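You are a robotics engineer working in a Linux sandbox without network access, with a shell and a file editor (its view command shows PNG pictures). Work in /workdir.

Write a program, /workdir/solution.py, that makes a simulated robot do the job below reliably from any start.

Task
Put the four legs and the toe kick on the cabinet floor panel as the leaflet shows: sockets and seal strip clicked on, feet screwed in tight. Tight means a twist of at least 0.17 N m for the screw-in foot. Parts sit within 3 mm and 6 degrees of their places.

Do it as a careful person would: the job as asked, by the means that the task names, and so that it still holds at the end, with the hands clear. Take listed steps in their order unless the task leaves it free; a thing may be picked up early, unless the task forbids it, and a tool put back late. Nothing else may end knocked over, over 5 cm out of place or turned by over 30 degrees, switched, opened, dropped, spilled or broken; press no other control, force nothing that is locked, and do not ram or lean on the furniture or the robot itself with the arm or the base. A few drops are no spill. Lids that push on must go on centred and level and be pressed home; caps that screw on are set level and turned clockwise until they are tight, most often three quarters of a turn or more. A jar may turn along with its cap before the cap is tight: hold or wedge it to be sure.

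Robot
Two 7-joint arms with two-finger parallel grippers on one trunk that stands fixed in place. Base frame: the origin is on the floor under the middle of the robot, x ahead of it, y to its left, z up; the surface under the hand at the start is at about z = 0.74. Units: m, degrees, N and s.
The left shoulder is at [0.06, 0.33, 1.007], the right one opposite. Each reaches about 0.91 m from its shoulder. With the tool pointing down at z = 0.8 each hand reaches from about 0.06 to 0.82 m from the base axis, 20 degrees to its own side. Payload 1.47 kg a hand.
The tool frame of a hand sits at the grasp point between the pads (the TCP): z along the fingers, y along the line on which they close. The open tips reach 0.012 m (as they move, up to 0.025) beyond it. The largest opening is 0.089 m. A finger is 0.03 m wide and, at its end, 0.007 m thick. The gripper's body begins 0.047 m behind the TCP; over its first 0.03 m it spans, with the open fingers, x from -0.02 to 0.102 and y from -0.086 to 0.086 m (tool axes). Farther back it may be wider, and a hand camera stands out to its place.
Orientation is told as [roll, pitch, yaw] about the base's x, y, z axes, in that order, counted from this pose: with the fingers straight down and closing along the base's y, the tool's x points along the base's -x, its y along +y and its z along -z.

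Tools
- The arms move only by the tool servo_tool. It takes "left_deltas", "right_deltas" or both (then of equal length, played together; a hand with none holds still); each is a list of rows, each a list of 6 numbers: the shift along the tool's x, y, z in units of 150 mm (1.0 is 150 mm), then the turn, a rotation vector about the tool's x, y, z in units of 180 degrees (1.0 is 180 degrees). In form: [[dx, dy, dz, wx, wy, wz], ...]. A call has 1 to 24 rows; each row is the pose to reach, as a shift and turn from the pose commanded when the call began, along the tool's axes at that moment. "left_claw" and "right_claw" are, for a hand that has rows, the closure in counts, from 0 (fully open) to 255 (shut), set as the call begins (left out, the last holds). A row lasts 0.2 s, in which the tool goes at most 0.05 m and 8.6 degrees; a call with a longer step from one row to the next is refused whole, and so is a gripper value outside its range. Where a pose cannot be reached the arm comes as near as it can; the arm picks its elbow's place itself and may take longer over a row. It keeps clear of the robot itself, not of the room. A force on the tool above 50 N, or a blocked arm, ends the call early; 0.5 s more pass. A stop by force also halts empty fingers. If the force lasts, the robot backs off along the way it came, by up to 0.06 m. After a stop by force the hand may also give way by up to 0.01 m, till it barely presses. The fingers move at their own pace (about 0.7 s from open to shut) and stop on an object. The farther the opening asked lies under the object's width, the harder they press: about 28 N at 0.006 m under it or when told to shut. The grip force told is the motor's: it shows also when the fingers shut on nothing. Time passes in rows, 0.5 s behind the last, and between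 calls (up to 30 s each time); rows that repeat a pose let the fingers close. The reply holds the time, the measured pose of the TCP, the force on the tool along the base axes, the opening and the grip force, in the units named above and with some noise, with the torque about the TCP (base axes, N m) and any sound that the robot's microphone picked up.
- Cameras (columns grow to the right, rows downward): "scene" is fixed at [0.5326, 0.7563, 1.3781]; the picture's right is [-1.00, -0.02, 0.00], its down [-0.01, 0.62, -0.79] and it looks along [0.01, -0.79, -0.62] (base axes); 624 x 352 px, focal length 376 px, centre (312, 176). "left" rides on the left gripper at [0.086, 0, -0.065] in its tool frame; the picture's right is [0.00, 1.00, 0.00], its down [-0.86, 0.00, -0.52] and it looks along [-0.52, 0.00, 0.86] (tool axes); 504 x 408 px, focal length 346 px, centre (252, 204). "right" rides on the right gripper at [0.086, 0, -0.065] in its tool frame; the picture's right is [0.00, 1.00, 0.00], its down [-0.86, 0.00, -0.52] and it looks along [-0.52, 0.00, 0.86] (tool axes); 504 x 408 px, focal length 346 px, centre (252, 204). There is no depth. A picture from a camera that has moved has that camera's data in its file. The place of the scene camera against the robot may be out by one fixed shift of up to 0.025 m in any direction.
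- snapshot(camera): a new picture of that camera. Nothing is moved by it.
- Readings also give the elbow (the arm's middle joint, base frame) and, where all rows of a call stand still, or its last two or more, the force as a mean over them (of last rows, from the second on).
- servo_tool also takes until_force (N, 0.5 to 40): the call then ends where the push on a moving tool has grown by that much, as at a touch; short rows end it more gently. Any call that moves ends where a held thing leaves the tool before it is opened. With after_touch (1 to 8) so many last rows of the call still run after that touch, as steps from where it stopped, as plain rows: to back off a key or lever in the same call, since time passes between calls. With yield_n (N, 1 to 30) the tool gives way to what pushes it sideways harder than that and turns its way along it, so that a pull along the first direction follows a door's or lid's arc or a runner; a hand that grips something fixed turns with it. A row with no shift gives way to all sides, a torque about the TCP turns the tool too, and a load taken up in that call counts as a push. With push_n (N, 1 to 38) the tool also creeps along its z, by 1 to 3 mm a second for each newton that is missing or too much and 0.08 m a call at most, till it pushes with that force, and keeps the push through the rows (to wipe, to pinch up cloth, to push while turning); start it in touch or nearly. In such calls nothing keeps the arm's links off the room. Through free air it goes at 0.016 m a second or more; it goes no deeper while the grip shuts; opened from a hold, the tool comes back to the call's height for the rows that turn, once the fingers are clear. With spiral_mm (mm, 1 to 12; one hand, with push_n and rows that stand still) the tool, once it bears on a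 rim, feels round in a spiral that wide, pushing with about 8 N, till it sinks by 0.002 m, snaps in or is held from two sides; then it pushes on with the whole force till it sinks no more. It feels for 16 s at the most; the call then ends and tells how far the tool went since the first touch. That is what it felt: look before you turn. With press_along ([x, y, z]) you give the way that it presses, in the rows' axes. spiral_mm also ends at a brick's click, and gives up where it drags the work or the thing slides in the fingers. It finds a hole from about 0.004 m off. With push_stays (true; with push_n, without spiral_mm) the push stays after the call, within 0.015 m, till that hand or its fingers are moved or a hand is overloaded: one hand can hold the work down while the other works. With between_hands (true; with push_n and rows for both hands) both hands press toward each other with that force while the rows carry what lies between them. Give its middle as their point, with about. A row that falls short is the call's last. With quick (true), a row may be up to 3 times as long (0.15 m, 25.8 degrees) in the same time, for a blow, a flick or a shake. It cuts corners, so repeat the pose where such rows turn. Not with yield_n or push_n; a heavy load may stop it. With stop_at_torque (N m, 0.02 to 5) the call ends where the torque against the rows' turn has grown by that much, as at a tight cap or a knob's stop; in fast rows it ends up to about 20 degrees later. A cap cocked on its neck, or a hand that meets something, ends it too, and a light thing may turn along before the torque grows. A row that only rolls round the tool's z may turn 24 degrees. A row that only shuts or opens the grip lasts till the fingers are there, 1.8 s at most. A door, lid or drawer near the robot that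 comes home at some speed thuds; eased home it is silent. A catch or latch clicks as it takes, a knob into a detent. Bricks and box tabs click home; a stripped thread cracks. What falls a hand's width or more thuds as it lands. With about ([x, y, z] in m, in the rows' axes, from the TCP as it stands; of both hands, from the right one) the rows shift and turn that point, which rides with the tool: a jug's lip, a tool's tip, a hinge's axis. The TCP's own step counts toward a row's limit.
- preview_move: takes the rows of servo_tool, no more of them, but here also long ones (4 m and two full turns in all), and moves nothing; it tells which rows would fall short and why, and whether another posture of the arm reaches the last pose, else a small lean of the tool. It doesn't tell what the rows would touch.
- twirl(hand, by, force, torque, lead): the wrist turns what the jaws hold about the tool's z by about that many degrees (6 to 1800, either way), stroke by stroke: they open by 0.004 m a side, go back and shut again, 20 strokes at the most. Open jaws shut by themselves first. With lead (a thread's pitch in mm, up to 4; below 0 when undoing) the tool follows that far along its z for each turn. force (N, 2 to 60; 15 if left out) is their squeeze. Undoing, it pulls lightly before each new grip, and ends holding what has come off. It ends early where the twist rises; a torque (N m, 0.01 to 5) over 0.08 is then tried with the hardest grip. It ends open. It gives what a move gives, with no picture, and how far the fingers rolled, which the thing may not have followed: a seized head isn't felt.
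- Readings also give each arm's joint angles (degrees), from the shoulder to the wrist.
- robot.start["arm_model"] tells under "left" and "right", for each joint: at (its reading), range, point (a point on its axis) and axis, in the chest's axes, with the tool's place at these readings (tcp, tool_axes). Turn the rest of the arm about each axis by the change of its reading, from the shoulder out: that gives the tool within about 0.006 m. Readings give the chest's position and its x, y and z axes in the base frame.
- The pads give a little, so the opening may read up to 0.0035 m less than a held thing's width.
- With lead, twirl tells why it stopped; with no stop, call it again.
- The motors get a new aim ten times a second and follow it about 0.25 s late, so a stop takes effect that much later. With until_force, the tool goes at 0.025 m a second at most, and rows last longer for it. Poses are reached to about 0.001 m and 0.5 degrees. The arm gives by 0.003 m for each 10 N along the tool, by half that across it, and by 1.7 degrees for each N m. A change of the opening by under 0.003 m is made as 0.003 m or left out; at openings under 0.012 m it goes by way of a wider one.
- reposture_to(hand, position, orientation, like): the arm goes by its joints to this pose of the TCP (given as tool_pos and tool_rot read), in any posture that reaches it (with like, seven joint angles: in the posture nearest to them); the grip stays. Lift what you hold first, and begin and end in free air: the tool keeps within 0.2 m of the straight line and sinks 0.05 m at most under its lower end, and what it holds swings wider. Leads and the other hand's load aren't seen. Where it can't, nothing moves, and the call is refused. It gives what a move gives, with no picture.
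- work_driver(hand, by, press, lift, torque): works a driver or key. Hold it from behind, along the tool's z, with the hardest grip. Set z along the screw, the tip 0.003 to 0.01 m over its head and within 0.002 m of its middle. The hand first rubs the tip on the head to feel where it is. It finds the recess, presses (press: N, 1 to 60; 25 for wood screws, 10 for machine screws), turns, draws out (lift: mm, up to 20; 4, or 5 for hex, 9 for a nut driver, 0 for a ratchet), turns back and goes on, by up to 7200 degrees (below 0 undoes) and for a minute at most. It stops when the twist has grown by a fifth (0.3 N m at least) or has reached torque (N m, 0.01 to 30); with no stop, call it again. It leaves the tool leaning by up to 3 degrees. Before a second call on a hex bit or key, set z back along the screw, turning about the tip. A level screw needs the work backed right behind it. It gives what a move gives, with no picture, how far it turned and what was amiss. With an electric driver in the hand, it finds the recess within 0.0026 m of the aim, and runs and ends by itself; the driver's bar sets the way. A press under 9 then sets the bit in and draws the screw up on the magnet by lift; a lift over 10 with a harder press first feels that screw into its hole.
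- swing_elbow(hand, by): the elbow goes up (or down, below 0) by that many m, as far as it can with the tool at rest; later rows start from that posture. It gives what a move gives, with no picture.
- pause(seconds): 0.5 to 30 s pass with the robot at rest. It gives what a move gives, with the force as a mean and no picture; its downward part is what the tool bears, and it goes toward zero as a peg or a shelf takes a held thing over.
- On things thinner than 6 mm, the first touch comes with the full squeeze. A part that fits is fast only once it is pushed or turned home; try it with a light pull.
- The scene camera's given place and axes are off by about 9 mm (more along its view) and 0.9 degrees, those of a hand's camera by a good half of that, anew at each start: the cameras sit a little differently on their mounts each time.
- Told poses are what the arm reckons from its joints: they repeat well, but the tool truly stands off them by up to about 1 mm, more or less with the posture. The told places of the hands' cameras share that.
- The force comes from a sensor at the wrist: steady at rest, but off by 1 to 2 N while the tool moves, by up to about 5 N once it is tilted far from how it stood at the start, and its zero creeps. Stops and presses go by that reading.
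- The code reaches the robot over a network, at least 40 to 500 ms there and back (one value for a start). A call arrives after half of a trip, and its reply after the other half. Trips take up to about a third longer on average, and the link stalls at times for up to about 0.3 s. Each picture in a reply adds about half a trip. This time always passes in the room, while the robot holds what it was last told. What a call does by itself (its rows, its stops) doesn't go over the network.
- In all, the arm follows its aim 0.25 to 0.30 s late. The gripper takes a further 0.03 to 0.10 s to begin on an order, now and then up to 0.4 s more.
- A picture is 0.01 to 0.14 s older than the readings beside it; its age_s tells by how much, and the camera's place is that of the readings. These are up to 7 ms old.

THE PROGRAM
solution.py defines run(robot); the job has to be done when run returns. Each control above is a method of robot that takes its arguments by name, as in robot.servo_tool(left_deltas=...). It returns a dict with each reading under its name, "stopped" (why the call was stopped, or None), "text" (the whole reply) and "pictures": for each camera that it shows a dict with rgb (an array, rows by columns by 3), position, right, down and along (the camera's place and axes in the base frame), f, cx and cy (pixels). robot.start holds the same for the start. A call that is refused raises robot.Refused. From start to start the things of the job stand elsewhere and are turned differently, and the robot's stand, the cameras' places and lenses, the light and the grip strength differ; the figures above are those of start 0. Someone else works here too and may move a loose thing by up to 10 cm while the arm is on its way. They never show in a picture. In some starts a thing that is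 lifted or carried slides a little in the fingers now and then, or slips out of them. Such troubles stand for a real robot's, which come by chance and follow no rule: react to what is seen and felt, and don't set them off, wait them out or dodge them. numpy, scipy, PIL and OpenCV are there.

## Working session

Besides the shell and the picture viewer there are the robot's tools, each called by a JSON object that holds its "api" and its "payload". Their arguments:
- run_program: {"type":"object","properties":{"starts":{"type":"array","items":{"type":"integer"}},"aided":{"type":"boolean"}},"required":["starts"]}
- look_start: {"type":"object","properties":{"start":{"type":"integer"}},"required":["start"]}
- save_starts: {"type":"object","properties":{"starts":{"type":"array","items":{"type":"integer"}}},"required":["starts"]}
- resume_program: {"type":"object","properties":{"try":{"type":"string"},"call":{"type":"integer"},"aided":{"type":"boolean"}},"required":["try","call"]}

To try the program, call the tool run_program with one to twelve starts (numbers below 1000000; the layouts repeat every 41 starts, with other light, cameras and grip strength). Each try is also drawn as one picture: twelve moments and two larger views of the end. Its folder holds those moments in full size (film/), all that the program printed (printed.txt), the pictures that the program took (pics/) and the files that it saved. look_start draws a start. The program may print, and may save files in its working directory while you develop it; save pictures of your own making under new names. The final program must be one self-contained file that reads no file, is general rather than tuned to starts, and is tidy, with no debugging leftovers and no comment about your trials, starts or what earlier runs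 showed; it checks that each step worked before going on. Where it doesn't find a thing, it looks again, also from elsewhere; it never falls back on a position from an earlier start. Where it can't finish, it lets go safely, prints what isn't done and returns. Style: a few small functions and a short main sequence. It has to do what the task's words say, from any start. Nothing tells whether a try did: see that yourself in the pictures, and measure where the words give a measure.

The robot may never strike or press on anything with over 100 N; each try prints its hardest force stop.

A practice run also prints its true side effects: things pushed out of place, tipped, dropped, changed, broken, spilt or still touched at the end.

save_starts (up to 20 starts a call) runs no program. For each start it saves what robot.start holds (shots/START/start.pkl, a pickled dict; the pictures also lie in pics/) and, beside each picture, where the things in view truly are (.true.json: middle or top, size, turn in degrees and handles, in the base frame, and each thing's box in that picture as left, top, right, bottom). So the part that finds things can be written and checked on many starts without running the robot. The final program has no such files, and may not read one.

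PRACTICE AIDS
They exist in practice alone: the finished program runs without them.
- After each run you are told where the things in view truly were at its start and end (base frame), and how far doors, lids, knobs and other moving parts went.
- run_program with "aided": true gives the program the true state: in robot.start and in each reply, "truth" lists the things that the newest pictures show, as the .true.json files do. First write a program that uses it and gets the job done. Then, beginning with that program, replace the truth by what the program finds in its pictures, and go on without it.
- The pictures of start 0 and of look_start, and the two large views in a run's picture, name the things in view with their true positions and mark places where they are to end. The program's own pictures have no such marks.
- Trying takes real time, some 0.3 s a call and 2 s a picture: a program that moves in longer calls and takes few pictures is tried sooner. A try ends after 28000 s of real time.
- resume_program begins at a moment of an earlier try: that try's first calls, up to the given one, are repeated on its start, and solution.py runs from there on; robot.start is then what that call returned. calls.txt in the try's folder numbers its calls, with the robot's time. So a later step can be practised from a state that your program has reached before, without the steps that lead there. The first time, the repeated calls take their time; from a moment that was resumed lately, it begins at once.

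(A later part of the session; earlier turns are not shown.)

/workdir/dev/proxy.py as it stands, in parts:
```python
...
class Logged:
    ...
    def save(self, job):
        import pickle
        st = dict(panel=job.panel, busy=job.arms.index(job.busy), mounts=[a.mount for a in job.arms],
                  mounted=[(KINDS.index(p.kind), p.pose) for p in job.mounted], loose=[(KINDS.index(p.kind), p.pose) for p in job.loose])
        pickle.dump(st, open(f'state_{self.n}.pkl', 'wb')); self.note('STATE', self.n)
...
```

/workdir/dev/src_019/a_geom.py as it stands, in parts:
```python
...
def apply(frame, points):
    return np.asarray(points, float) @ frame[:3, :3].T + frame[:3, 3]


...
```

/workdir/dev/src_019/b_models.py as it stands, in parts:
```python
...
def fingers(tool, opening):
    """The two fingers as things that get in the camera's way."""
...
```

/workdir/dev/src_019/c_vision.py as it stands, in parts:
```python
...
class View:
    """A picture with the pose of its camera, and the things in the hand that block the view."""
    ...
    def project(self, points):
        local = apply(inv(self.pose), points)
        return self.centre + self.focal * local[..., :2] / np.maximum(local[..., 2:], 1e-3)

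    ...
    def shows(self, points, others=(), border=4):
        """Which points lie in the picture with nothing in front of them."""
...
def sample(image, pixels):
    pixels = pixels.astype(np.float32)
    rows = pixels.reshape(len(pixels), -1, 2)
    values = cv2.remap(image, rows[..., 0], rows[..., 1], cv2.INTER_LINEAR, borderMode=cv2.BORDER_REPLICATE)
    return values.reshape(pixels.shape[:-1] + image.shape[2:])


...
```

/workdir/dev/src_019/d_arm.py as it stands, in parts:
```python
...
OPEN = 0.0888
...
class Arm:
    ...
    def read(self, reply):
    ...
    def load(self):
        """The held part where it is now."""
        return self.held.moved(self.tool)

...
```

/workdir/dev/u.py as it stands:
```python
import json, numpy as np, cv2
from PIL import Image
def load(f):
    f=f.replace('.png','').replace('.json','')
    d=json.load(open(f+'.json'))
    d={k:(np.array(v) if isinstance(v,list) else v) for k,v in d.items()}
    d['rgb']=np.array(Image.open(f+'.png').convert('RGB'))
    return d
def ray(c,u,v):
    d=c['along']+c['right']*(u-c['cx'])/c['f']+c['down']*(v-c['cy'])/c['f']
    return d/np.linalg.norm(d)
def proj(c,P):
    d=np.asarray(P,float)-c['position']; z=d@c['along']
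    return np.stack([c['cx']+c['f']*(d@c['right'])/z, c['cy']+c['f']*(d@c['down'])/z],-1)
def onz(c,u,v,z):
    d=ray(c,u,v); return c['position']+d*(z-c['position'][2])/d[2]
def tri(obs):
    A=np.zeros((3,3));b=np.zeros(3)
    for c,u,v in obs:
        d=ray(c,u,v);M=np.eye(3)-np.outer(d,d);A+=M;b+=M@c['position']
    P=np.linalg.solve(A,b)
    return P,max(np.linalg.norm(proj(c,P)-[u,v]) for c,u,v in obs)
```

{"api": "run_program", "payload": {"starts": [0,1,2,3,4,6,9,14,16,20], "aided": true}}

```text
start 0: the program ran to its end; ended at 307 s after 154 calls; force stops 0; side effects: none; picture: runs/020_start0/film.png
truly, at the start (base frame, m): cabinet floor panel middle [0.589, -0.009, 0.749], turned -92.0 degrees; leg tube middle [0.458, -0.227, 0.782], turned -90.0 degrees; leg tube middle [0.536, -0.227, 0.782], turned -90.0 degrees; leg tube middle [0.614, -0.227, 0.782], turned -90.0 degrees; leg tube middle [0.692, -0.227, 0.782], turned -90.0 degrees; toe kick clip middle [0.663, 0.303, 0.768], turned -94.0 degrees; toe kick clip middle [0.657, 0.214, 0.768], turned -94.0 degrees; toe kick middle [0.58, 0.387, 0.796], turned 176.0 degrees; leg socket middle [0.463, 0.318, 0.766], turned -94.0 degrees; screw-in foot middle [0.458, -0.307, 0.768], turned -90.0 degrees; leg socket middle [0.456, 0.228, 0.766], turned -94.0 degrees; screw-in foot middle [0.536, -0.307, 0.768], turned -90.0 degrees; leg socket middle [0.554, 0.311, 0.766], turned -94.0 degrees; screw-in foot middle [0.614, -0.307, 0.768], turned -90.0 degrees; leg socket middle [0.548, 0.221, 0.766], turned -94.0 degrees; screw-in foot middle [0.692, -0.307, 0.768], turned -90.0 degrees
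truly, at the end (base frame, m): cabinet floor panel middle [0.589, -0.009, 0.749], turned -92.0 degrees; leg tube middle [0.522, 0.036, 0.795], turned 43.0 degrees; leg tube middle [0.536, -0.227, 0.782], turned -90.0 degrees; leg tube middle [0.614, -0.227, 0.782], turned -90.0 degrees; leg tube middle [0.692, -0.227, 0.782], turned -90.0 degrees; toe kick clip middle [0.663, 0.303, 0.768], turned -94.0 degrees; toe kick clip middle [0.504, -0.003, 0.766], turned -102.0 degrees; toe kick middle [0.58, 0.387, 0.796], turned 176.0 degrees; leg socket middle [0.463, 0.318, 0.766], turned -94.0 degrees; screw-in foot middle [0.41, -0.177, 0.758], turned 147.0 degrees; leg socket middle [0.56, -0.107, 0.775], turned 96.0 degrees; screw-in foot middle [0.536, -0.307, 0.768], turned -90.0 degrees; leg socket middle [0.554, 0.311, 0.766], turned -94.0 degrees; screw-in foot middle [0.614, -0.307, 0.768], turned -90.0 degrees; leg socket middle [0.548, 0.221, 0.766], turned -94.0 degrees; screw-in foot middle [0.692, -0.307, 0.768], turned -90.0 degrees

start 1: the program ran to its end; ended at 362 s after 166 calls; force stops 0; side effects: none; picture: runs/020_start1/film.png
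truly, at the start (base frame, m): cabinet floor panel middle [0.637, -0.001, 0.749], turned -90.0 degrees; leg tube middle [0.512, -0.217, 0.782], turned -93.0 degrees; leg tube middle [0.59, -0.221, 0.782], turned -93.0 degrees; leg tube middle [0.667, -0.225, 0.782], turned -93.0 degrees; leg tube middle [0.745, -0.229, 0.782], turned -93.0 degrees; toe kick clip middle [0.712, 0.32, 0.768], turned -101.0 degrees; toe kick clip middle [0.695, 0.232, 0.768], turned -101.0 degrees; toe kick middle [0.64, 0.413, 0.796], turned 169.0 degrees; leg socket middle [0.515, 0.359, 0.766], turned -101.0 degrees; screw-in foot middle [0.507, -0.296, 0.768], turned -93.0 degrees; leg socket middle [0.498, 0.271, 0.766], turned -101.0 degrees; screw-in foot middle [0.585, -0.301, 0.768], turned -93.0 degrees; leg socket middle [0.605, 0.341, 0.766], turned -101.0 degrees; screw-in foot middle [0.663, -0.305, 0.768], turned -93.0 degrees; leg socket middle [0.588, 0.253, 0.766], turned -101.0 degrees; screw-in foot middle [0.741, -0.309, 0.768], turned -93.0 degrees
truly, at the end (base frame, m): cabinet floor panel middle [0.637, -0.001, 0.749], turned -90.0 degrees; leg tube middle [0.527, -0.051, 0.783], turned 3.0 degrees; leg tube middle [0.59, -0.221, 0.782], turned -93.0 degrees; leg tube middle [0.668, -0.225, 0.782], turned -93.0 degrees; leg tube middle [0.745, -0.229, 0.782], turned -93.0 degrees; toe kick clip middle [0.671, 0.173, 0.757], turned 105.0 degrees; toe kick clip middle [0.697, 0.236, 0.768], turned -100.0 degrees; toe kick middle [0.488, 0.059, 0.769], turned -104.0 degrees; leg socket middle [0.515, 0.359, 0.766], turned -101.0 degrees; screw-in foot middle [0.507, -0.296, 0.768], turned -93.0 degrees; leg socket middle [0.676, 0.061, 0.775], turned 106.0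 degrees; screw-in foot middle [0.585, -0.3, 0.768], turned -93.0 degrees; leg socket middle [0.605, 0.341, 0.766], turned -101.0 degrees; screw-in foot middle [0.653, -0.156, 0.768], turned 1.0 degrees; leg socket middle [0.588, 0.253, 0.766], turned -101.0 degrees; screw-in foot middle [0.741, -0.309, 0.768], turned -93.0 degrees

start 2: the program ran to its end; ended at 289 s after 159 calls; force stops 0; side effects: none; picture: runs/020_start2/film.png
truly, at the start (base frame, m): cabinet floor panel middle [0.54, 0.065, 0.749], turned -89.0 degrees; leg tube middle [0.408, -0.177, 0.782], turned -90.0 degrees; leg tube middle [0.486, -0.177, 0.782], turned -90.0 degrees; leg tube middle [0.564, -0.177, 0.782], turned -90.0 degrees; leg tube middle [0.642, -0.177, 0.782], turned -90.0 degrees; toe kick clip middle [0.607, 0.387, 0.768], turned -97.0 degrees; toe kick clip middle [0.596, 0.298, 0.768], turned -97.0 degrees; toe kick middle [0.528, 0.474, 0.796], turned 173.0 degrees; leg socket middle [0.407, 0.411, 0.766], turned -97.0 degrees; screw-in foot middle [0.408, -0.257, 0.768], turned -90.0 degrees; leg socket middle [0.396, 0.321, 0.766], turned -97.0 degrees; screw-in foot middle [0.486, -0.257, 0.768], turned -90.0 degrees; leg socket middle [0.499, 0.4, 0.766], turned -97.0 degrees; screw-in foot middle [0.564, -0.257, 0.768], turned -90.0 degrees; leg socket middle [0.488, 0.311, 0.766], turned -97.0 degrees; screw-in foot middle [0.642, -0.257, 0.768], turned -90.0 degrees
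truly, at the end (base frame, m): cabinet floor panel middle [0.54, 0.065, 0.749], turned -89.0 degrees; leg tube middle [0.364, -0.008, 0.764], turned 1.0 degrees; leg tube middle [0.486, -0.177, 0.782], turned -90.0 degrees; leg tube middle [0.564, -0.177, 0.782], turned -90.0 degrees; leg tube middle [0.642, -0.177, 0.782], turned -90.0 degrees; toe kick clip middle [0.609, 0.385, 0.768], turned -101.0 degrees; toe kick clip middle [0.603, 0.29, 0.768], turned -100.0 degrees; toe kick middle [0.568, 0.296, 0.783], turned -147.0 degrees; leg socket middle [0.407, 0.411, 0.766], turned -97.0 degrees; screw-in foot middle [0.566, -0.048, 0.781], turned -118.0 degrees; leg socket middle [0.576, 0.183, 0.775], turned -82.0 degrees; screw-in foot middle [0.486, -0.257, 0.768], turned -90.0 degrees; leg socket middle [0.499, 0.401, 0.766], turned -95.0 degrees; screw-in foot middle [0.564, -0.257, 0.768], turned -90.0 degrees; leg socket middle [0.488, 0.311, 0.766], turned -97.0 degrees; screw-in foot middle [0.642, -0.257, 0.768], turned -90.0 degrees
the clip is not where it was

start 3: the program ran to its end; ended at 243 s after 150 calls; force stops 0; side effects: none; picture: runs/020_start3/film.png
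truly, at the start (base frame, m): cabinet floor panel middle [0.422, -0.003, 0.749], turned -93.0 degrees; leg tube middle [0.304, -0.238, 0.782], turned -89.0 degrees; leg tube middle [0.382, -0.237, 0.782], turned -89.0 degrees; leg tube middle [0.46, -0.235, 0.782], turned -89.0 degrees; leg tube middle [0.538, -0.233, 0.782], turned -89.0 degrees; toe kick clip middle [0.488, 0.33, 0.768], turned -90.0 degrees; toe kick clip middle [0.489, 0.24, 0.768], turned -90.0 degrees; toe kick middle [0.398, 0.407, 0.796], turned -180.0 degrees; leg socket middle [0.287, 0.329, 0.766], turned -90.0 degrees; screw-in foot middle [0.306, -0.318, 0.768], turned -89.0 degrees; leg socket middle [0.288, 0.239, 0.766], turned -90.0 degrees; screw-in foot middle [0.384, -0.316, 0.768], turned -89.0 degrees; leg socket middle [0.379, 0.329, 0.766], turned -90.0 degrees; screw-in foot middle [0.462, -0.315, 0.768], turned -89.0 degrees; leg socket middle [0.38, 0.239, 0.766], turned -90.0 degrees; screw-in foot middle [0.54, -0.313, 0.768], turned -89.0 degrees
truly, at the end (base frame, m): cabinet floor panel middle [0.422, -0.003, 0.749], turned -93.0 degrees; leg tube middle [0.369, 0.103, 0.795], turned -1.0 degrees; leg tube middle [0.382, -0.237, 0.782], turned -89.0 degrees; leg tube middle [0.46, -0.235, 0.782], turned -89.0 degrees; leg tube middle [0.538, -0.233, 0.782], turned -89.0 degrees; toe kick clip middle [0.474, 0.171, 0.757], turned -31.0 degrees; toe kick middle [0.398, 0.407, 0.796], turned -180.0 degrees; leg socket middle [0.287, 0.329, 0.766], turned -90.0 degrees; screw-in foot middle [0.508, -0.115, 0.776], turned -88.0 degrees; leg socket middle [0.392, 0.176, 0.766], turned -85.0 degrees; screw-in foot middle [0.384, -0.316, 0.768], turned -89.0 degrees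; leg socket middle [0.379, 0.329, 0.766], turned -90.0 degrees; screw-in foot middle [0.462, -0.315, 0.768], turned -89.0 degrees; leg socket middle [0.38, 0.239, 0.766], turned -90.0 degrees; screw-in foot middle [0.54, -0.313, 0.768], turned -89.0 degrees; seal strip middle [0.421, -0.375, 0.766], turned 5.0 degrees

start 4: the program ran to its end; ended at 296 s after 165 calls; force stops 0; side effects: lg foot1 on the floor; picture: runs/020_start4/film.png
truly, at the start (base frame, m): cabinet floor panel middle [0.511, -0.059, 0.749], turned -91.0 degrees; leg tube middle [0.408, -0.277, 0.782], turned -90.0 degrees; leg tube middle [0.486, -0.277, 0.782], turned -90.0 degrees; leg tube middle [0.564, -0.277, 0.782], turned -90.0 degrees; leg tube middle [0.642, -0.277, 0.782], turned -90.0 degrees; toe kick clip middle [0.619, 0.309, 0.768], turned -84.0 degrees; toe kick clip middle [0.629, 0.219, 0.768], turned -84.0 degrees; toe kick middle [0.522, 0.376, 0.796], turned -174.0 degrees; leg socket middle [0.42, 0.286, 0.766], turned -84.0 degrees; screw-in foot middle [0.408, -0.357, 0.768], turned -90.0 degrees; leg socket middle [0.43, 0.197, 0.766], turned -84.0 degrees; screw-in foot middle [0.486, -0.357, 0.768], turned -90.0 degrees; leg socket middle [0.511, 0.297, 0.766], turned -84.0 degrees; screw-in foot middle [0.564, -0.357, 0.768], turned -90.0 degrees; leg socket middle [0.521, 0.207, 0.766], turned -84.0 degrees; screw-in foot middle [0.642, -0.357, 0.768], turned -90.0 degrees
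truly, at the end (base frame, m): cabinet floor panel middle [0.511, -0.059, 0.749], turned -91.0 degrees; leg tube middle [0.612, -0.165, 0.795], turned -92.0 degrees; leg tube middle [0.486, -0.277, 0.782], turned -90.0 degrees; leg tube middle [0.564, -0.277, 0.782], turned -90.0 degrees; leg tube middle [0.642, -0.277, 0.782], turned -90.0 degrees; toe kick clip middle [0.472, 0.076, 0.766], turned -95.0 degrees; toe kick clip middle [0.629, 0.219, 0.768], turned -84.0 degrees; toe kick middle [0.494, 0.399, 0.771], turned -163.0 degrees; leg socket middle [0.42, 0.285, 0.766], turned -83.0 degrees; leg socket middle [0.372, 0.135, 0.757], turned -18.0 degrees; screw-in foot middle [0.486, -0.357, 0.768], turned -90.0 degrees; leg socket middle [0.511, 0.297, 0.766], turned -84.0 degrees; screw-in foot middle [0.564, -0.357, 0.768], turned -90.0 degrees; leg socket middle [0.521, 0.207, 0.766], turned -84.0 degrees; screw-in foot middle [0.642, -0.357, 0.768], turned -90.0 degrees; seal strip middle [0.416, -0.165, 0.766], turned 56.0 degrees

start 6: the program ran to its end; ended at 250 s after 154 calls; force stops 0; side effects: none; picture: runs/020_start6/film.png
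truly, at the start (base frame, m): cabinet floor panel middle [0.62, 0.0, 0.749], turned -90.0 degrees; leg tube middle [0.513, -0.218, 0.782], turned -92.0 degrees; leg tube middle [0.591, -0.221, 0.782], turned -92.0 degrees; leg tube middle [0.669, -0.224, 0.782], turned -92.0 degrees; leg tube middle [0.747, -0.227, 0.782], turned -92.0 degrees; toe kick clip middle [0.705, 0.33, 0.768], turned -83.0 degrees; toe kick clip middle [0.717, 0.24, 0.768], turned -83.0 degrees; toe kick middle [0.608, 0.395, 0.796], turned -173.0 degrees; leg socket middle [0.506, 0.305, 0.766], turned -83.0 degrees; screw-in foot middle [0.51, -0.298, 0.768], turned -92.0 degrees; leg socket middle [0.517, 0.215, 0.766], turned -83.0 degrees; screw-in foot middle [0.588, -0.301, 0.768], turned -92.0 degrees; leg socket middle [0.597, 0.316, 0.766], turned -83.0 degrees; screw-in foot middle [0.666, -0.304, 0.768], turned -92.0 degrees; leg socket middle [0.609, 0.227, 0.766], turned -83.0 degrees; screw-in foot middle [0.744, -0.307, 0.768], turned -92.0 degrees
truly, at the end (base frame, m): cabinet floor panel middle [0.62, 0.0, 0.749], turned -90.0 degrees; leg tube middle [0.488, -0.29, 0.777], turned -99.0 degrees; leg tube middle [0.591, -0.221, 0.782], turned -92.0 degrees; leg tube middle [0.669, -0.224, 0.782], turned -92.0 degrees; leg tube middle [0.747, -0.227, 0.782], turned -92.0 degrees; toe kick clip middle [0.705, 0.33, 0.768], turned -83.0 degrees; toe kick clip middle [0.692, 0.174, 0.756], turned -62.0 degrees; toe kick middle [0.608, 0.395, 0.796], turned -173.0 degrees; leg socket middle [0.506, 0.305, 0.766], turned -83.0 degrees; screw-in foot middle [0.535, -0.168, 0.781], turned 101.0 degrees; leg socket middle [0.564, 0.044, 0.775], turned -80.0 degrees;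 screw-in foot middle [0.588, -0.301, 0.768], turned -92.0 degrees; leg socket middle [0.597, 0.316, 0.766], turned -83.0 degrees; screw-in foot middle [0.666, -0.304, 0.768], turned -92.0 degrees; leg socket middle [0.609, 0.227, 0.766], turned -83.0 degrees; screw-in foot middle [0.744, -0.307, 0.768], turned -92.0 degrees

start 9: the program ran to its end; ended at 281 s after 150 calls; force stops 0; side effects: none; picture: runs/020_start9/film.png
truly, at the start (base frame, m): cabinet floor panel middle [0.583, 0.038, 0.749], turned -91.0 degrees; leg tube middle [0.457, -0.198, 0.782], turned -87.0 degrees; leg tube middle [0.535, -0.194, 0.782], turned -87.0 degrees; leg tube middle [0.612, -0.191, 0.782], turned -87.0 degrees; leg tube middle [0.69, -0.187, 0.782], turned -87.0 degrees; toe kick clip middle [0.647, 0.378, 0.768], turned -93.0 degrees; toe kick clip middle [0.642, 0.288, 0.768], turned -93.0 degrees; toe kick middle [0.562, 0.46, 0.796], turned 177.0 degrees; leg socket middle [0.446, 0.389, 0.766], turned -93.0 degrees; screw-in foot middle [0.461, -0.278, 0.768], turned -87.0 degrees; leg socket middle [0.441, 0.299, 0.766], turned -93.0 degrees; screw-in foot middle [0.539, -0.274, 0.768], turned -87.0 degrees; leg socket middle [0.538, 0.384, 0.766], turned -93.0 degrees; screw-in foot middle [0.616, -0.27, 0.768], turned -87.0 degrees; leg socket middle [0.533, 0.294, 0.766], turned -93.0 degrees; screw-in foot middle [0.694, -0.267, 0.768], turned -87.0 degrees
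truly, at the end (base frame, m): cabinet floor panel middle [0.583, 0.038, 0.749], turned -91.0 degrees; leg tube middle [0.519, -0.138, 0.775], turned -81.0 degrees; leg tube middle [0.535, -0.195, 0.782], turned -87.0 degrees; leg tube middle [0.612, -0.191, 0.782], turned -87.0 degrees; leg tube middle [0.69, -0.187, 0.782], turned -87.0 degrees; toe kick clip middle [0.647, 0.378, 0.768], turned -93.0 degrees; toe kick clip middle [0.596, 0.153, 0.766], turned -83.0 degrees; toe kick middle [0.562, 0.46, 0.796], turned 177.0 degrees; leg socket middle [0.446, 0.389, 0.766], turned -93.0 degrees; screw-in foot middle [0.556, -0.135, 0.772], turned -2.0 degrees; leg socket middle [0.562, 0.224, 0.758], turned -92.0 degrees; screw-in foot middle [0.539, -0.275, 0.768], turned -87.0 degrees; leg socket middle [0.538, 0.384, 0.766], turned -93.0 degrees; screw-in foot middle [0.616, -0.271, 0.768], turned -87.0 degrees; leg socket middle [0.533, 0.294, 0.766], turned -93.0 degrees; screw-in foot middle [0.694, -0.267, 0.768], turned -87.0 degrees

start 14: the program ran to its end; ended at 277 s after 144 calls; force stops 0; side effects: none; picture: runs/020_start14/film.png
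truly, at the start (base frame, m): cabinet floor panel middle [0.548, 0.048, 0.749], turned -89.0 degrees; leg tube middle [0.458, -0.177, 0.782], turned -90.0 degrees; leg tube middle [0.536, -0.177, 0.782], turned -90.0 degrees; leg tube middle [0.614, -0.177, 0.782], turned -90.0 degrees; leg tube middle [0.692, -0.177, 0.782], turned -90.0 degrees; toe kick clip middle [0.663, 0.363, 0.768], turned -89.0 degrees; toe kick clip middle [0.665, 0.273, 0.768], turned -89.0 degrees; toe kick middle [0.572, 0.438, 0.796], turned -179.0 degrees; leg socket middle [0.393, 0.374, 0.757], turned -90.0 degrees; screw-in foot middle [0.458, -0.257, 0.768], turned -90.0 degrees; leg socket middle [0.465, 0.268, 0.766], turned -89.0 degrees; screw-in foot middle [0.536, -0.257, 0.768], turned -90.0 degrees; leg socket middle [0.554, 0.36, 0.766], turned -89.0 degrees; screw-in foot middle [0.614, -0.257, 0.768], turned -90.0 degrees; leg socket middle [0.557, 0.27, 0.766], turned -89.0 degrees; screw-in foot middle [0.692, -0.257, 0.768], turned -90.0 degrees
truly, at the end (base frame, m): cabinet floor panel middle [0.548, 0.048, 0.749], turned -89.0 degrees; leg tube middle [0.427, -0.225, 0.777], turned 124.0 degrees; leg tube middle [0.536, -0.177, 0.782], turned -90.0 degrees; leg tube middle [0.614, -0.177, 0.782], turned -90.0 degrees; leg tube middle [0.692, -0.177, 0.782], turned -90.0 degrees; toe kick clip middle [0.663, 0.363, 0.768], turned -89.0 degrees; toe kick clip middle [0.668, 0.27, 0.768], turned -87.0 degrees; toe kick middle [0.572, 0.438, 0.796], turned -179.0 degrees; leg socket middle [0.393, 0.374, 0.757], turned -90.0 degrees; screw-in foot middle [0.593, 0.044, 0.776], turned 7.0 degrees; leg socket middle [0.632, 0.291, 0.785], turned 164.0 degrees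; screw-in foot middle [0.536, -0.257, 0.768], turned -90.0 degrees; leg socket middle [0.554, 0.36, 0.766], turned -89.0 degrees; screw-in foot middle [0.614, -0.257, 0.768], turned -90.0 degrees; leg socket middle [0.556, 0.271, 0.766], turned -88.0 degrees; screw-in foot middle [0.692, -0.257, 0.768], turned -90.0 degrees
the clip is not where it was

start 16: the program ran to its end; ended at 318 s after 151 calls; force stops 0; side effects: lg foot1 on the floor; picture: runs/020_start16/film.png
truly, at the start (base frame, m): cabinet floor panel middle [0.561, 0.112, 0.749], turned 0.0 degrees; leg tube middle [0.457, -0.133, 0.782], turned -90.0 degrees; leg tube middle [0.535, -0.133, 0.782], turned -90.0 degrees; leg tube middle [0.613, -0.133, 0.782], turned -90.0 degrees; leg tube middle [0.691, -0.132, 0.782], turned -90.0 degrees; toe kick clip middle [0.666, 0.426, 0.768], turned -92.0 degrees; toe kick clip middle [0.663, 0.336, 0.768], turned -92.0 degrees; toe kick middle [0.58, 0.506, 0.796], turned 178.0 degrees; leg socket middle [0.466, 0.433, 0.766], turned -92.0 degrees; screw-in foot middle [0.457, -0.213, 0.768], turned -90.0 degrees; leg socket middle [0.463, 0.343, 0.766], turned -92.0 degrees; screw-in foot middle [0.535, -0.213, 0.768], turned -90.0 degrees; leg socket middle [0.558, 0.429, 0.766], turned -92.0 degrees; screw-in foot middle [0.613, -0.213, 0.768], turned -90.0 degrees; leg socket middle [0.554, 0.339, 0.766], turned -92.0 degrees; screw-in foot middle [0.691, -0.212, 0.768], turned -90.0 degrees
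truly, at the end (base frame, m): cabinet floor panel middle [0.561, 0.112, 0.749], turned 0.0 degrees; leg tube middle [0.45, 0.068, 0.795], turned 173.0 degrees; leg tube middle [0.535, -0.133, 0.782], turned -90.0 degrees; leg tube middle [0.613, -0.133, 0.782], turned -90.0 degrees; leg tube middle [0.691, -0.132, 0.782], turned -90.0 degrees; toe kick clip middle [0.666, 0.426, 0.768], turned -92.0 degrees; toe kick clip middle [0.59, 0.14, 0.766], turned -21.0 degrees; toe kick middle [0.58, 0.506, 0.796], turned 178.0 degrees; leg socket middle [0.466, 0.433, 0.766], turned -92.0 degrees; leg socket middle [0.511, 0.246, 0.775], turned 114.0 degrees; screw-in foot middle [0.537, -0.216, 0.769], turned -94.0 degrees; leg socket middle [0.558, 0.429, 0.766], turned -92.0 degrees; screw-in foot middle [0.614, -0.212, 0.768], turned -89.0 degrees; leg socket middle [0.554, 0.339, 0.766], turned -92.0 degrees; screw-in foot middle [0.691, -0.212, 0.768], turned -89.0 degrees; seal strip middle [0.668, -0.258, 0.777], turned -11.0 degrees

start 20: the program ran to its end; ended at 248 s after 151 calls; force stops 0; side effects: none; picture: runs/020_start20/film.png
truly, at the start (base frame, m): cabinet floor panel middle [0.389, 0.006, 0.749], turned 90.0 degrees; leg tube middle [0.313, -0.232, 0.782], turned -95.0 degrees; leg tube middle [0.391, -0.238, 0.782], turned -95.0 degrees; leg tube middle [0.468, -0.245, 0.782], turned -95.0 degrees; leg tube middle [0.546, -0.251, 0.782], turned -95.0 degrees; toe kick clip middle [0.53, 0.322, 0.768], turned -88.0 degrees; toe kick clip middle [0.533, 0.232, 0.768], turned -88.0 degrees; toe kick middle [0.439, 0.397, 0.796], turned -178.0 degrees; leg socket middle [0.329, 0.316, 0.766], turned -88.0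 degrees; screw-in foot middle [0.306, -0.311, 0.768], turned -95.0 degrees; leg socket middle [0.332, 0.226, 0.766], turned -88.0 degrees; screw-in foot middle [0.384, -0.318, 0.768], turned -95.0 degrees; leg socket middle [0.421, 0.319, 0.766], turned -88.0 degrees; screw-in foot middle [0.462, -0.324, 0.768], turned -95.0 degrees; leg socket middle [0.424, 0.229, 0.766], turned -88.0 degrees; screw-in foot middle [0.539, -0.331, 0.768], turned -95.0 degrees
truly, at the end (base frame, m): cabinet floor panel middle [0.389, 0.006, 0.749], turned 90.0 degrees; leg tube middle [0.283, -0.163, 0.757], turned 91.0 degrees; leg tube middle [0.391, -0.238, 0.782], turned -95.0 degrees; leg tube middle [0.468, -0.245, 0.782], turned -95.0 degrees; leg tube middle [0.546, -0.251, 0.782], turned -95.0 degrees; toe kick clip middle [0.53, 0.322, 0.768], turned -88.0 degrees; toe kick clip middle [0.476, 0.062, 0.766], turned 159.0 degrees; toe kick middle [0.439, 0.397, 0.796], turned -178.0 degrees; leg socket middle [0.329, 0.316, 0.766], turned -88.0 degrees; screw-in foot middle [0.359, -0.176, 0.76], turned -155.0 degrees; leg socket middle [0.306, 0.162, 0.765], turned -77.0 degrees; screw-in foot middle [0.384, -0.318, 0.768], turned -95.0 degrees; leg socket middle [0.421, 0.319, 0.766], turned -88.0 degrees; screw-in foot middle [0.462, -0.324, 0.768], turned -95.0 degrees; leg socket middle [0.424, 0.229, 0.766], turned -88.0 degrees; screw-in foot middle [0.539, -0.331, 0.768], turned -95.0 degrees
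```

```bash
cd /workdir; cat > dev/t11.py <<'E'
import pickle,glob,numpy as np,cv2,sys
from PIL import Image
ims=[]
for s in (0,1,2,3,4,6,9,14,16,20):
    v=pickle.load(open(f'/workdir/runs/020_start{s}/views.pkl','rb'))
    seen={}
    for w in v:
        tr=w['truth']; tr=tr['things'] if isinstance(tr,dict) else tr
        for t in tr: seen[(t['name'],tuple(np.round(t['centre'],2)))]=t
    print(s,[(t['name'].split()[-1],t['centre'],t['tilt']) for t in seen.values() if t['tilt']>3])
    if s in (1,2,9,14): ims+= [v[k]['picture']['rgb'] for k in (1,4,7)]
print(tr[0])
M=np.vstack([np.hstack(ims[i:i+3]) for i in range(0,12,3)])
Image.fromarray((255*(M/255)**0.75).astype(np.uint8)).save('/workdir/dev/m.png')
E
python3 dev/t11.py
```

```text
0 [('foot', [0.41, -0.177, 0.758], 65), ('socket', [0.56, -0.107, 0.775], 24)]
1 [('tube', [0.527, -0.051, 0.783], 67), ('clip', [0.671, 0.173, 0.757], 150), ('kick', [0.488, 0.059, 0.769], 90), ('socket', [0.676, 0.061, 0.775], 180), ('foot', [0.653, -0.156, 0.768], 100)]
2 [('tube', [0.364, -0.008, 0.764], 102), ('kick', [0.568, 0.296, 0.783], 96), ('foot', [0.566, -0.048, 0.781], 180)]
3 [('clip', [0.474, 0.171, 0.757], 20), ('foot', [0.508, -0.115, 0.776], 65)]
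4 [('kick', [0.494, 0.399, 0.771], 90), ('foot', [-0.628, -0.51, 0.023], 180), ('socket', [0.372, 0.135, 0.757], 24), ('strip', [0.416, -0.165, 0.766], 179)]
6 [('tube', [0.488, -0.29, 0.777], 90), ('clip', [0.692, 0.174, 0.756], 30), ('foot', [0.535, -0.168, 0.781], 152), ('socket', [0.564, 0.044, 0.775], 24)]
9 [('tube', [0.519, -0.138, 0.775], 82), ('foot', [0.556, -0.135, 0.772], 149)]
14 [('tube', [0.427, -0.225, 0.777], 90), ('socket', [0.393, 0.374, 0.757], 28), ('foot', [0.593, 0.044, 0.776], 65), ('socket', [0.632, 0.291, 0.785], 156)]
16 [('foot', [0.213, -0.026, 0.064], 65), ('socket', [0.511, 0.246, 0.775], 180), ('foot', [0.537, -0.216, 0.769], 13)]
20 [('tube', [0.283, -0.163, 0.757], 90), ('foot', [0.359, -0.176, 0.76], 59), ('socket', [0.306, 0.162, 0.765], 35)]
{'name': 'cabinet floor panel', 'centre': [0.389, 0.006, 0.749], 'size': [0.305, 0.3, 0.018], 'yaw': 90.0, 'tilt': 0, 'foot_top_z': [0.74, 0.758]}
```

View /workdir/dev/m.png

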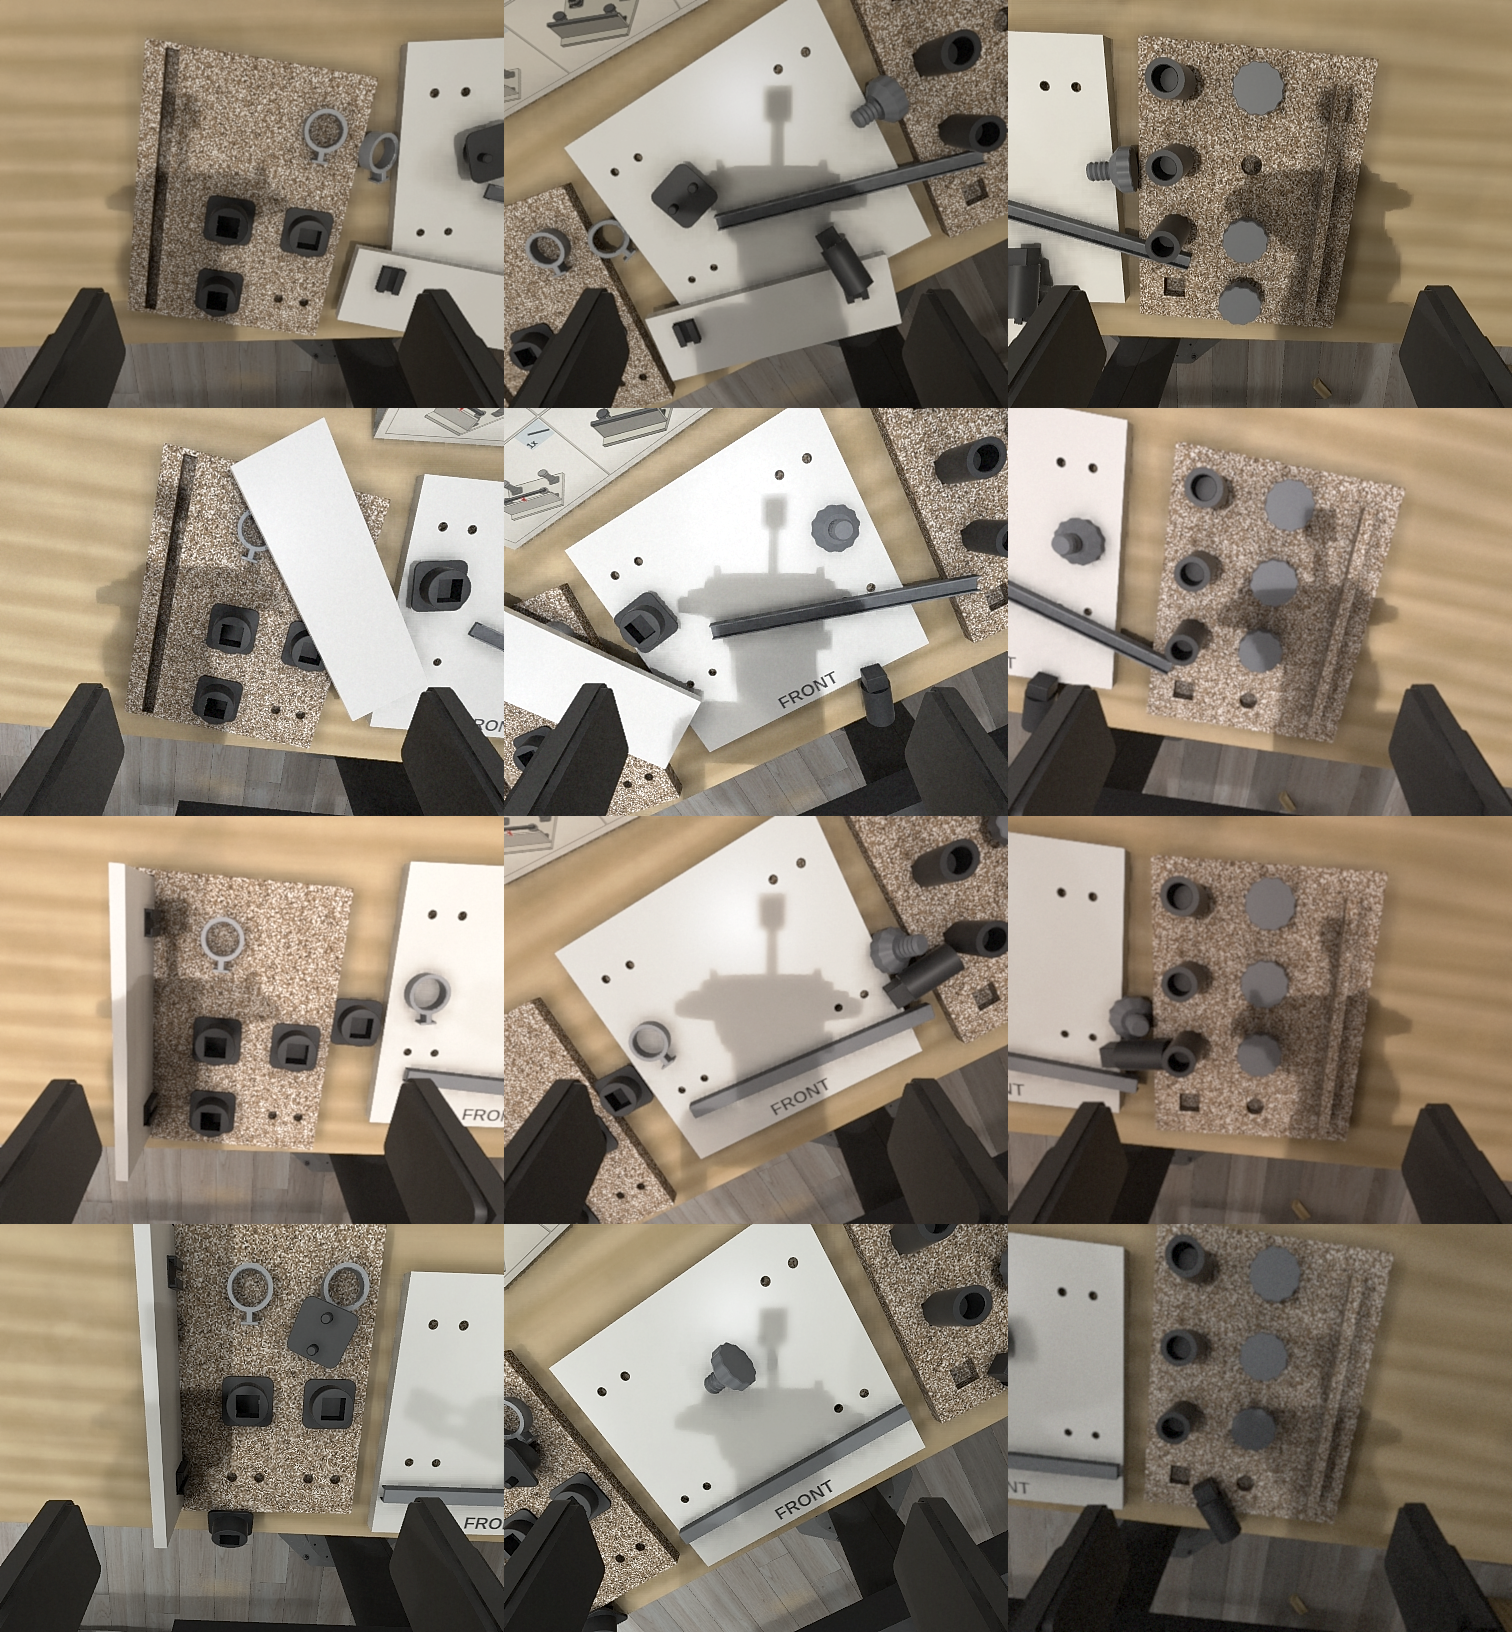

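```bash
cd /workdir; cat > dev/sd.py <<'E'
exec(open('/workdir/dev/v.py').read())
def drops(s):
    d=f'/workdir/runs/020_start{s}'
    su=pickle.load(open(d+'/setup.pkl','rb')); vs=pickle.load(open(d+'/views.pkl','rb'))
    views=[View(w['picture'],su['mounts'][w['side']=='right'],fingers(w['tool'],OPEN)) for w in vs]
    seen={}
    for w in vs:
        tr=w['truth']; tr=tr['things'] if isinstance(tr,dict) else tr
        for t in tr: seen[(t['name'],tuple(np.round(t['centre'],2)))]=t
    return su,views,[w['middle'] for w in vs],list(seen.values())
STARTS=(0,1,2,3,4,6,9,14,16,20)
E
cat > dev/t12.py <<'E'
exec(open('/workdir/dev/sd.py').read())
ims=[]
for s in STARTS:
    su,views,mids,tr=drops(s)
    for t in tr:
        if t['tilt']>20 and t['centre'][2]>0.7 and 'foot' in t['name']:
            v=min(views,key=lambda v:np.linalg.norm(v.project(np.array(t['centre']))-[252,170]))
            c=v.project(np.array(t['centre']))
            A=np.array([[4,0,160-4*c[0]],[0,4,160-4*c[1]]])
            ims.append(cv2.warpAffine((255*(v.rgb/255)**0.7).astype(np.uint8),A,(320,320),flags=cv2.INTER_CUBIC))
ims=ims[:8]
top=np.vstack([np.hstack(ims[:4]),np.hstack(ims[4:8])])
row=[]
for s,k in ((1,1),(9,4),(16,7),(20,4),(3,1),(6,7)):
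    su,views,mids,tr=drops(s)
    v=views[k]
    pts=apply(su['panel'],np.array([[x,y,0] for x in np.linspace(-.14,.14,9) for y in np.linspace(-.14,.14,9)]))
    pts=pts[v.shows(pts)]
    white=np.median(sample(v.smooth,v.project(pts)),axis=0)
    rel=cv2.GaussianBlur(v.rgb,(0,0),1.5)/white
    chroma=(rel[...,0]-rel[...,2])/(rel[...,0]+rel[...,2]+0.15)
    print(s,white)
    out=np.dstack([np.clip(128+chroma*900,0,255),np.clip(rel[...,1]*200,0,255),(chroma<0.04)*(rel[...,1]<0.68)*255]).astype(np.uint8)
    row.append(cv2.resize(out,(426,345)))
bot=np.vstack([np.hstack(row[:3]),np.hstack(row[3:])])
Image.fromarray(np.vstack([top[:,:1278],bot])).save('/workdir/dev/m.png')
E
python3 dev/t12.py
```

```text
1 [179.4195 174.2514 162.9312]
9 [209.9353 200.2577 189.1178]
16 [209.818  202.544  190.6202]
20 [221.4896 206.2533 187.955 ]
3 [219.1268 213.8093 204.6178]
6 [234.7415 233.0815 231.1831]
```

View /workdir/dev/m.png

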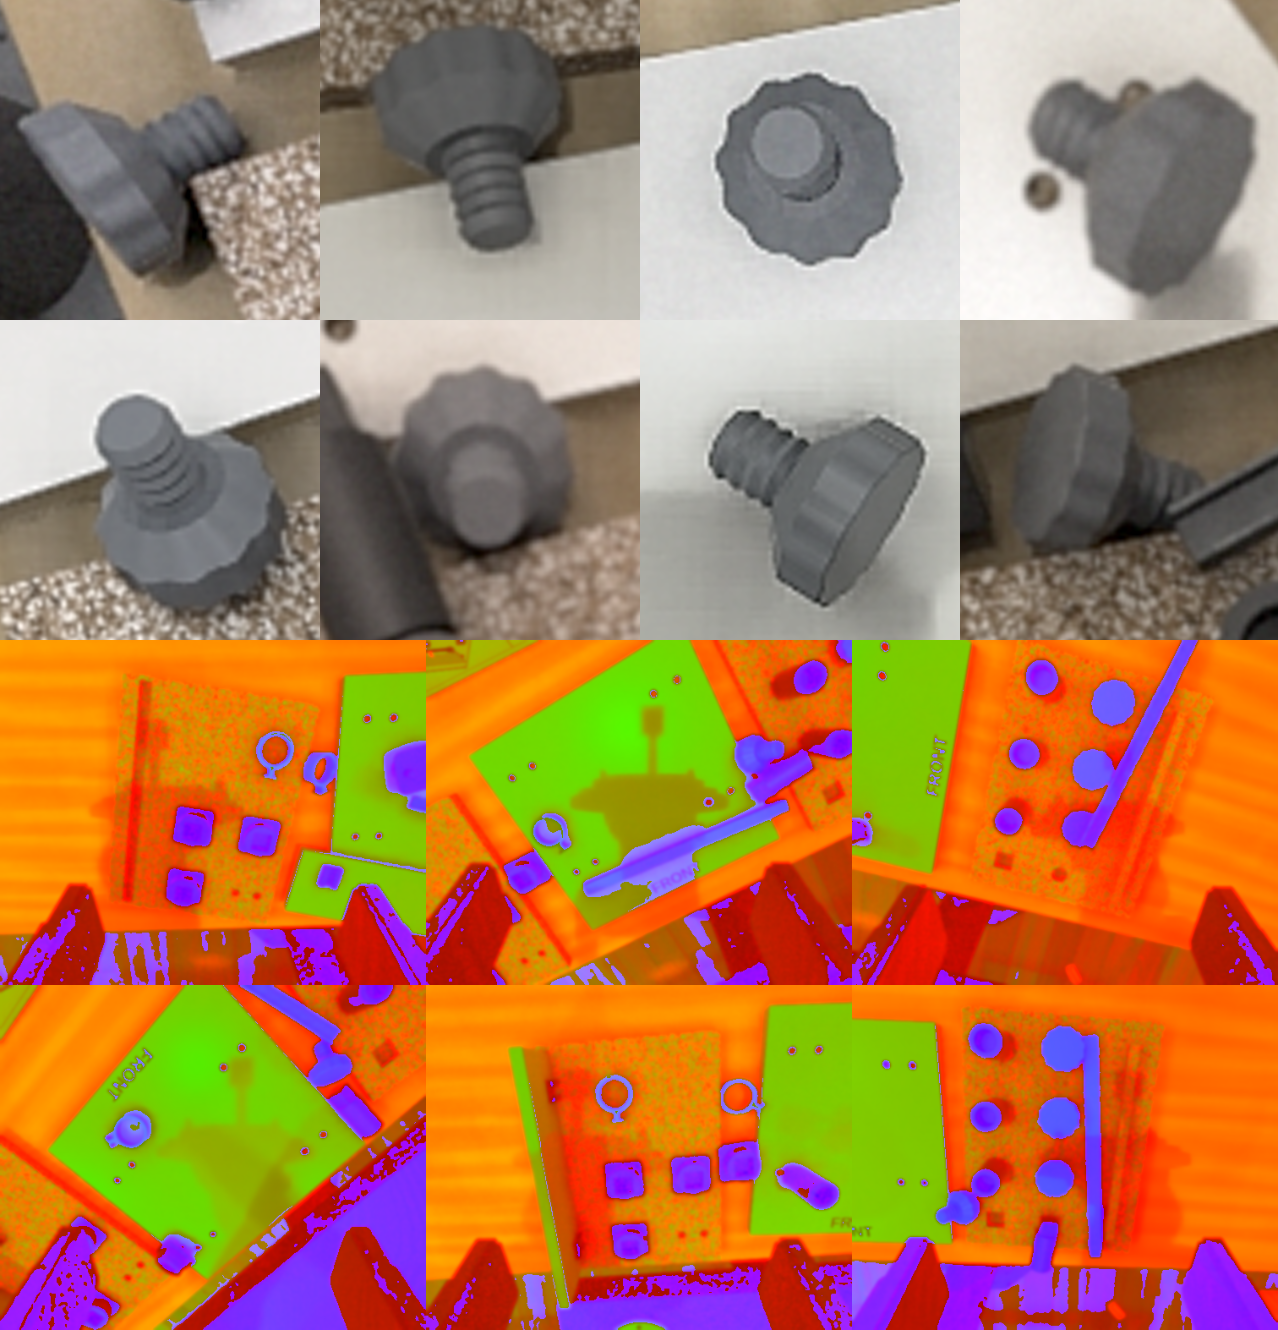

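```bash
cd /workdir; nproc; cat > dev/t13.py <<'E'
exec(open('/workdir/dev/sd.py').read())
import matplotlib; matplotlib.use('Agg'); import matplotlib.pyplot as plt
fig,ax=plt.subplots(2,5,figsize=(16,7))
for s,a in zip(STARTS,ax.flat):
    su,views,mids,tr=drops(s)
    for k in (1,4,7):
        v=views[k]
        pts=apply(su['panel'],np.array([[x,y,0] for x in np.linspace(-.14,.14,9) for y in np.linspace(-.14,.14,9)]))
        pts=pts[v.shows(pts)]
        white=np.percentile(sample(v.smooth,v.project(pts)),70,axis=0)
        rel=cv2.GaussianBlur(v.rgb,(0,0),1.5)/white
        chroma=(rel[...,0]-rel[...,2])/(rel[...,0]+rel[...,2]+0.15)
        a.plot(rel[:280:4,::4,1].ravel(),chroma[:280:4,::4].ravel(),',',color='k',alpha=0.3)
        for t in tr:
            c={'leg socket':'r','leg tube':'m','screw-in foot':'b','seal strip':'g'}.get(t['name'])
            p=np.array([t['centre']])
            if c and v.shows(p,border=12)[0]:
                x,y=v.project(p)[0].astype(int)
                a.plot(rel[y-6:y+7:3,x-6:x+7:3,1].ravel(),chroma[y-6:y+7:3,x-6:x+7:3].ravel(),'.',color=c,ms=2)
    a.set_xlim(0,1.1);a.set_ylim(-0.12,0.2);a.grid()
plt.tight_layout();plt.savefig('/workdir/dev/m.png',dpi=90)
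E
python3 dev/t13.py
```

```text
2Traceback (most recent call last):
  File "/workdir/dev/t13.py", line 2, in <module>
    import matplotlib; matplotlib.use('Agg'); import matplotlib.pyplot as plt
    ^^^^^^^^^^^^^^^^^
ModuleNotFoundError: No module named 'matplotlib'
```

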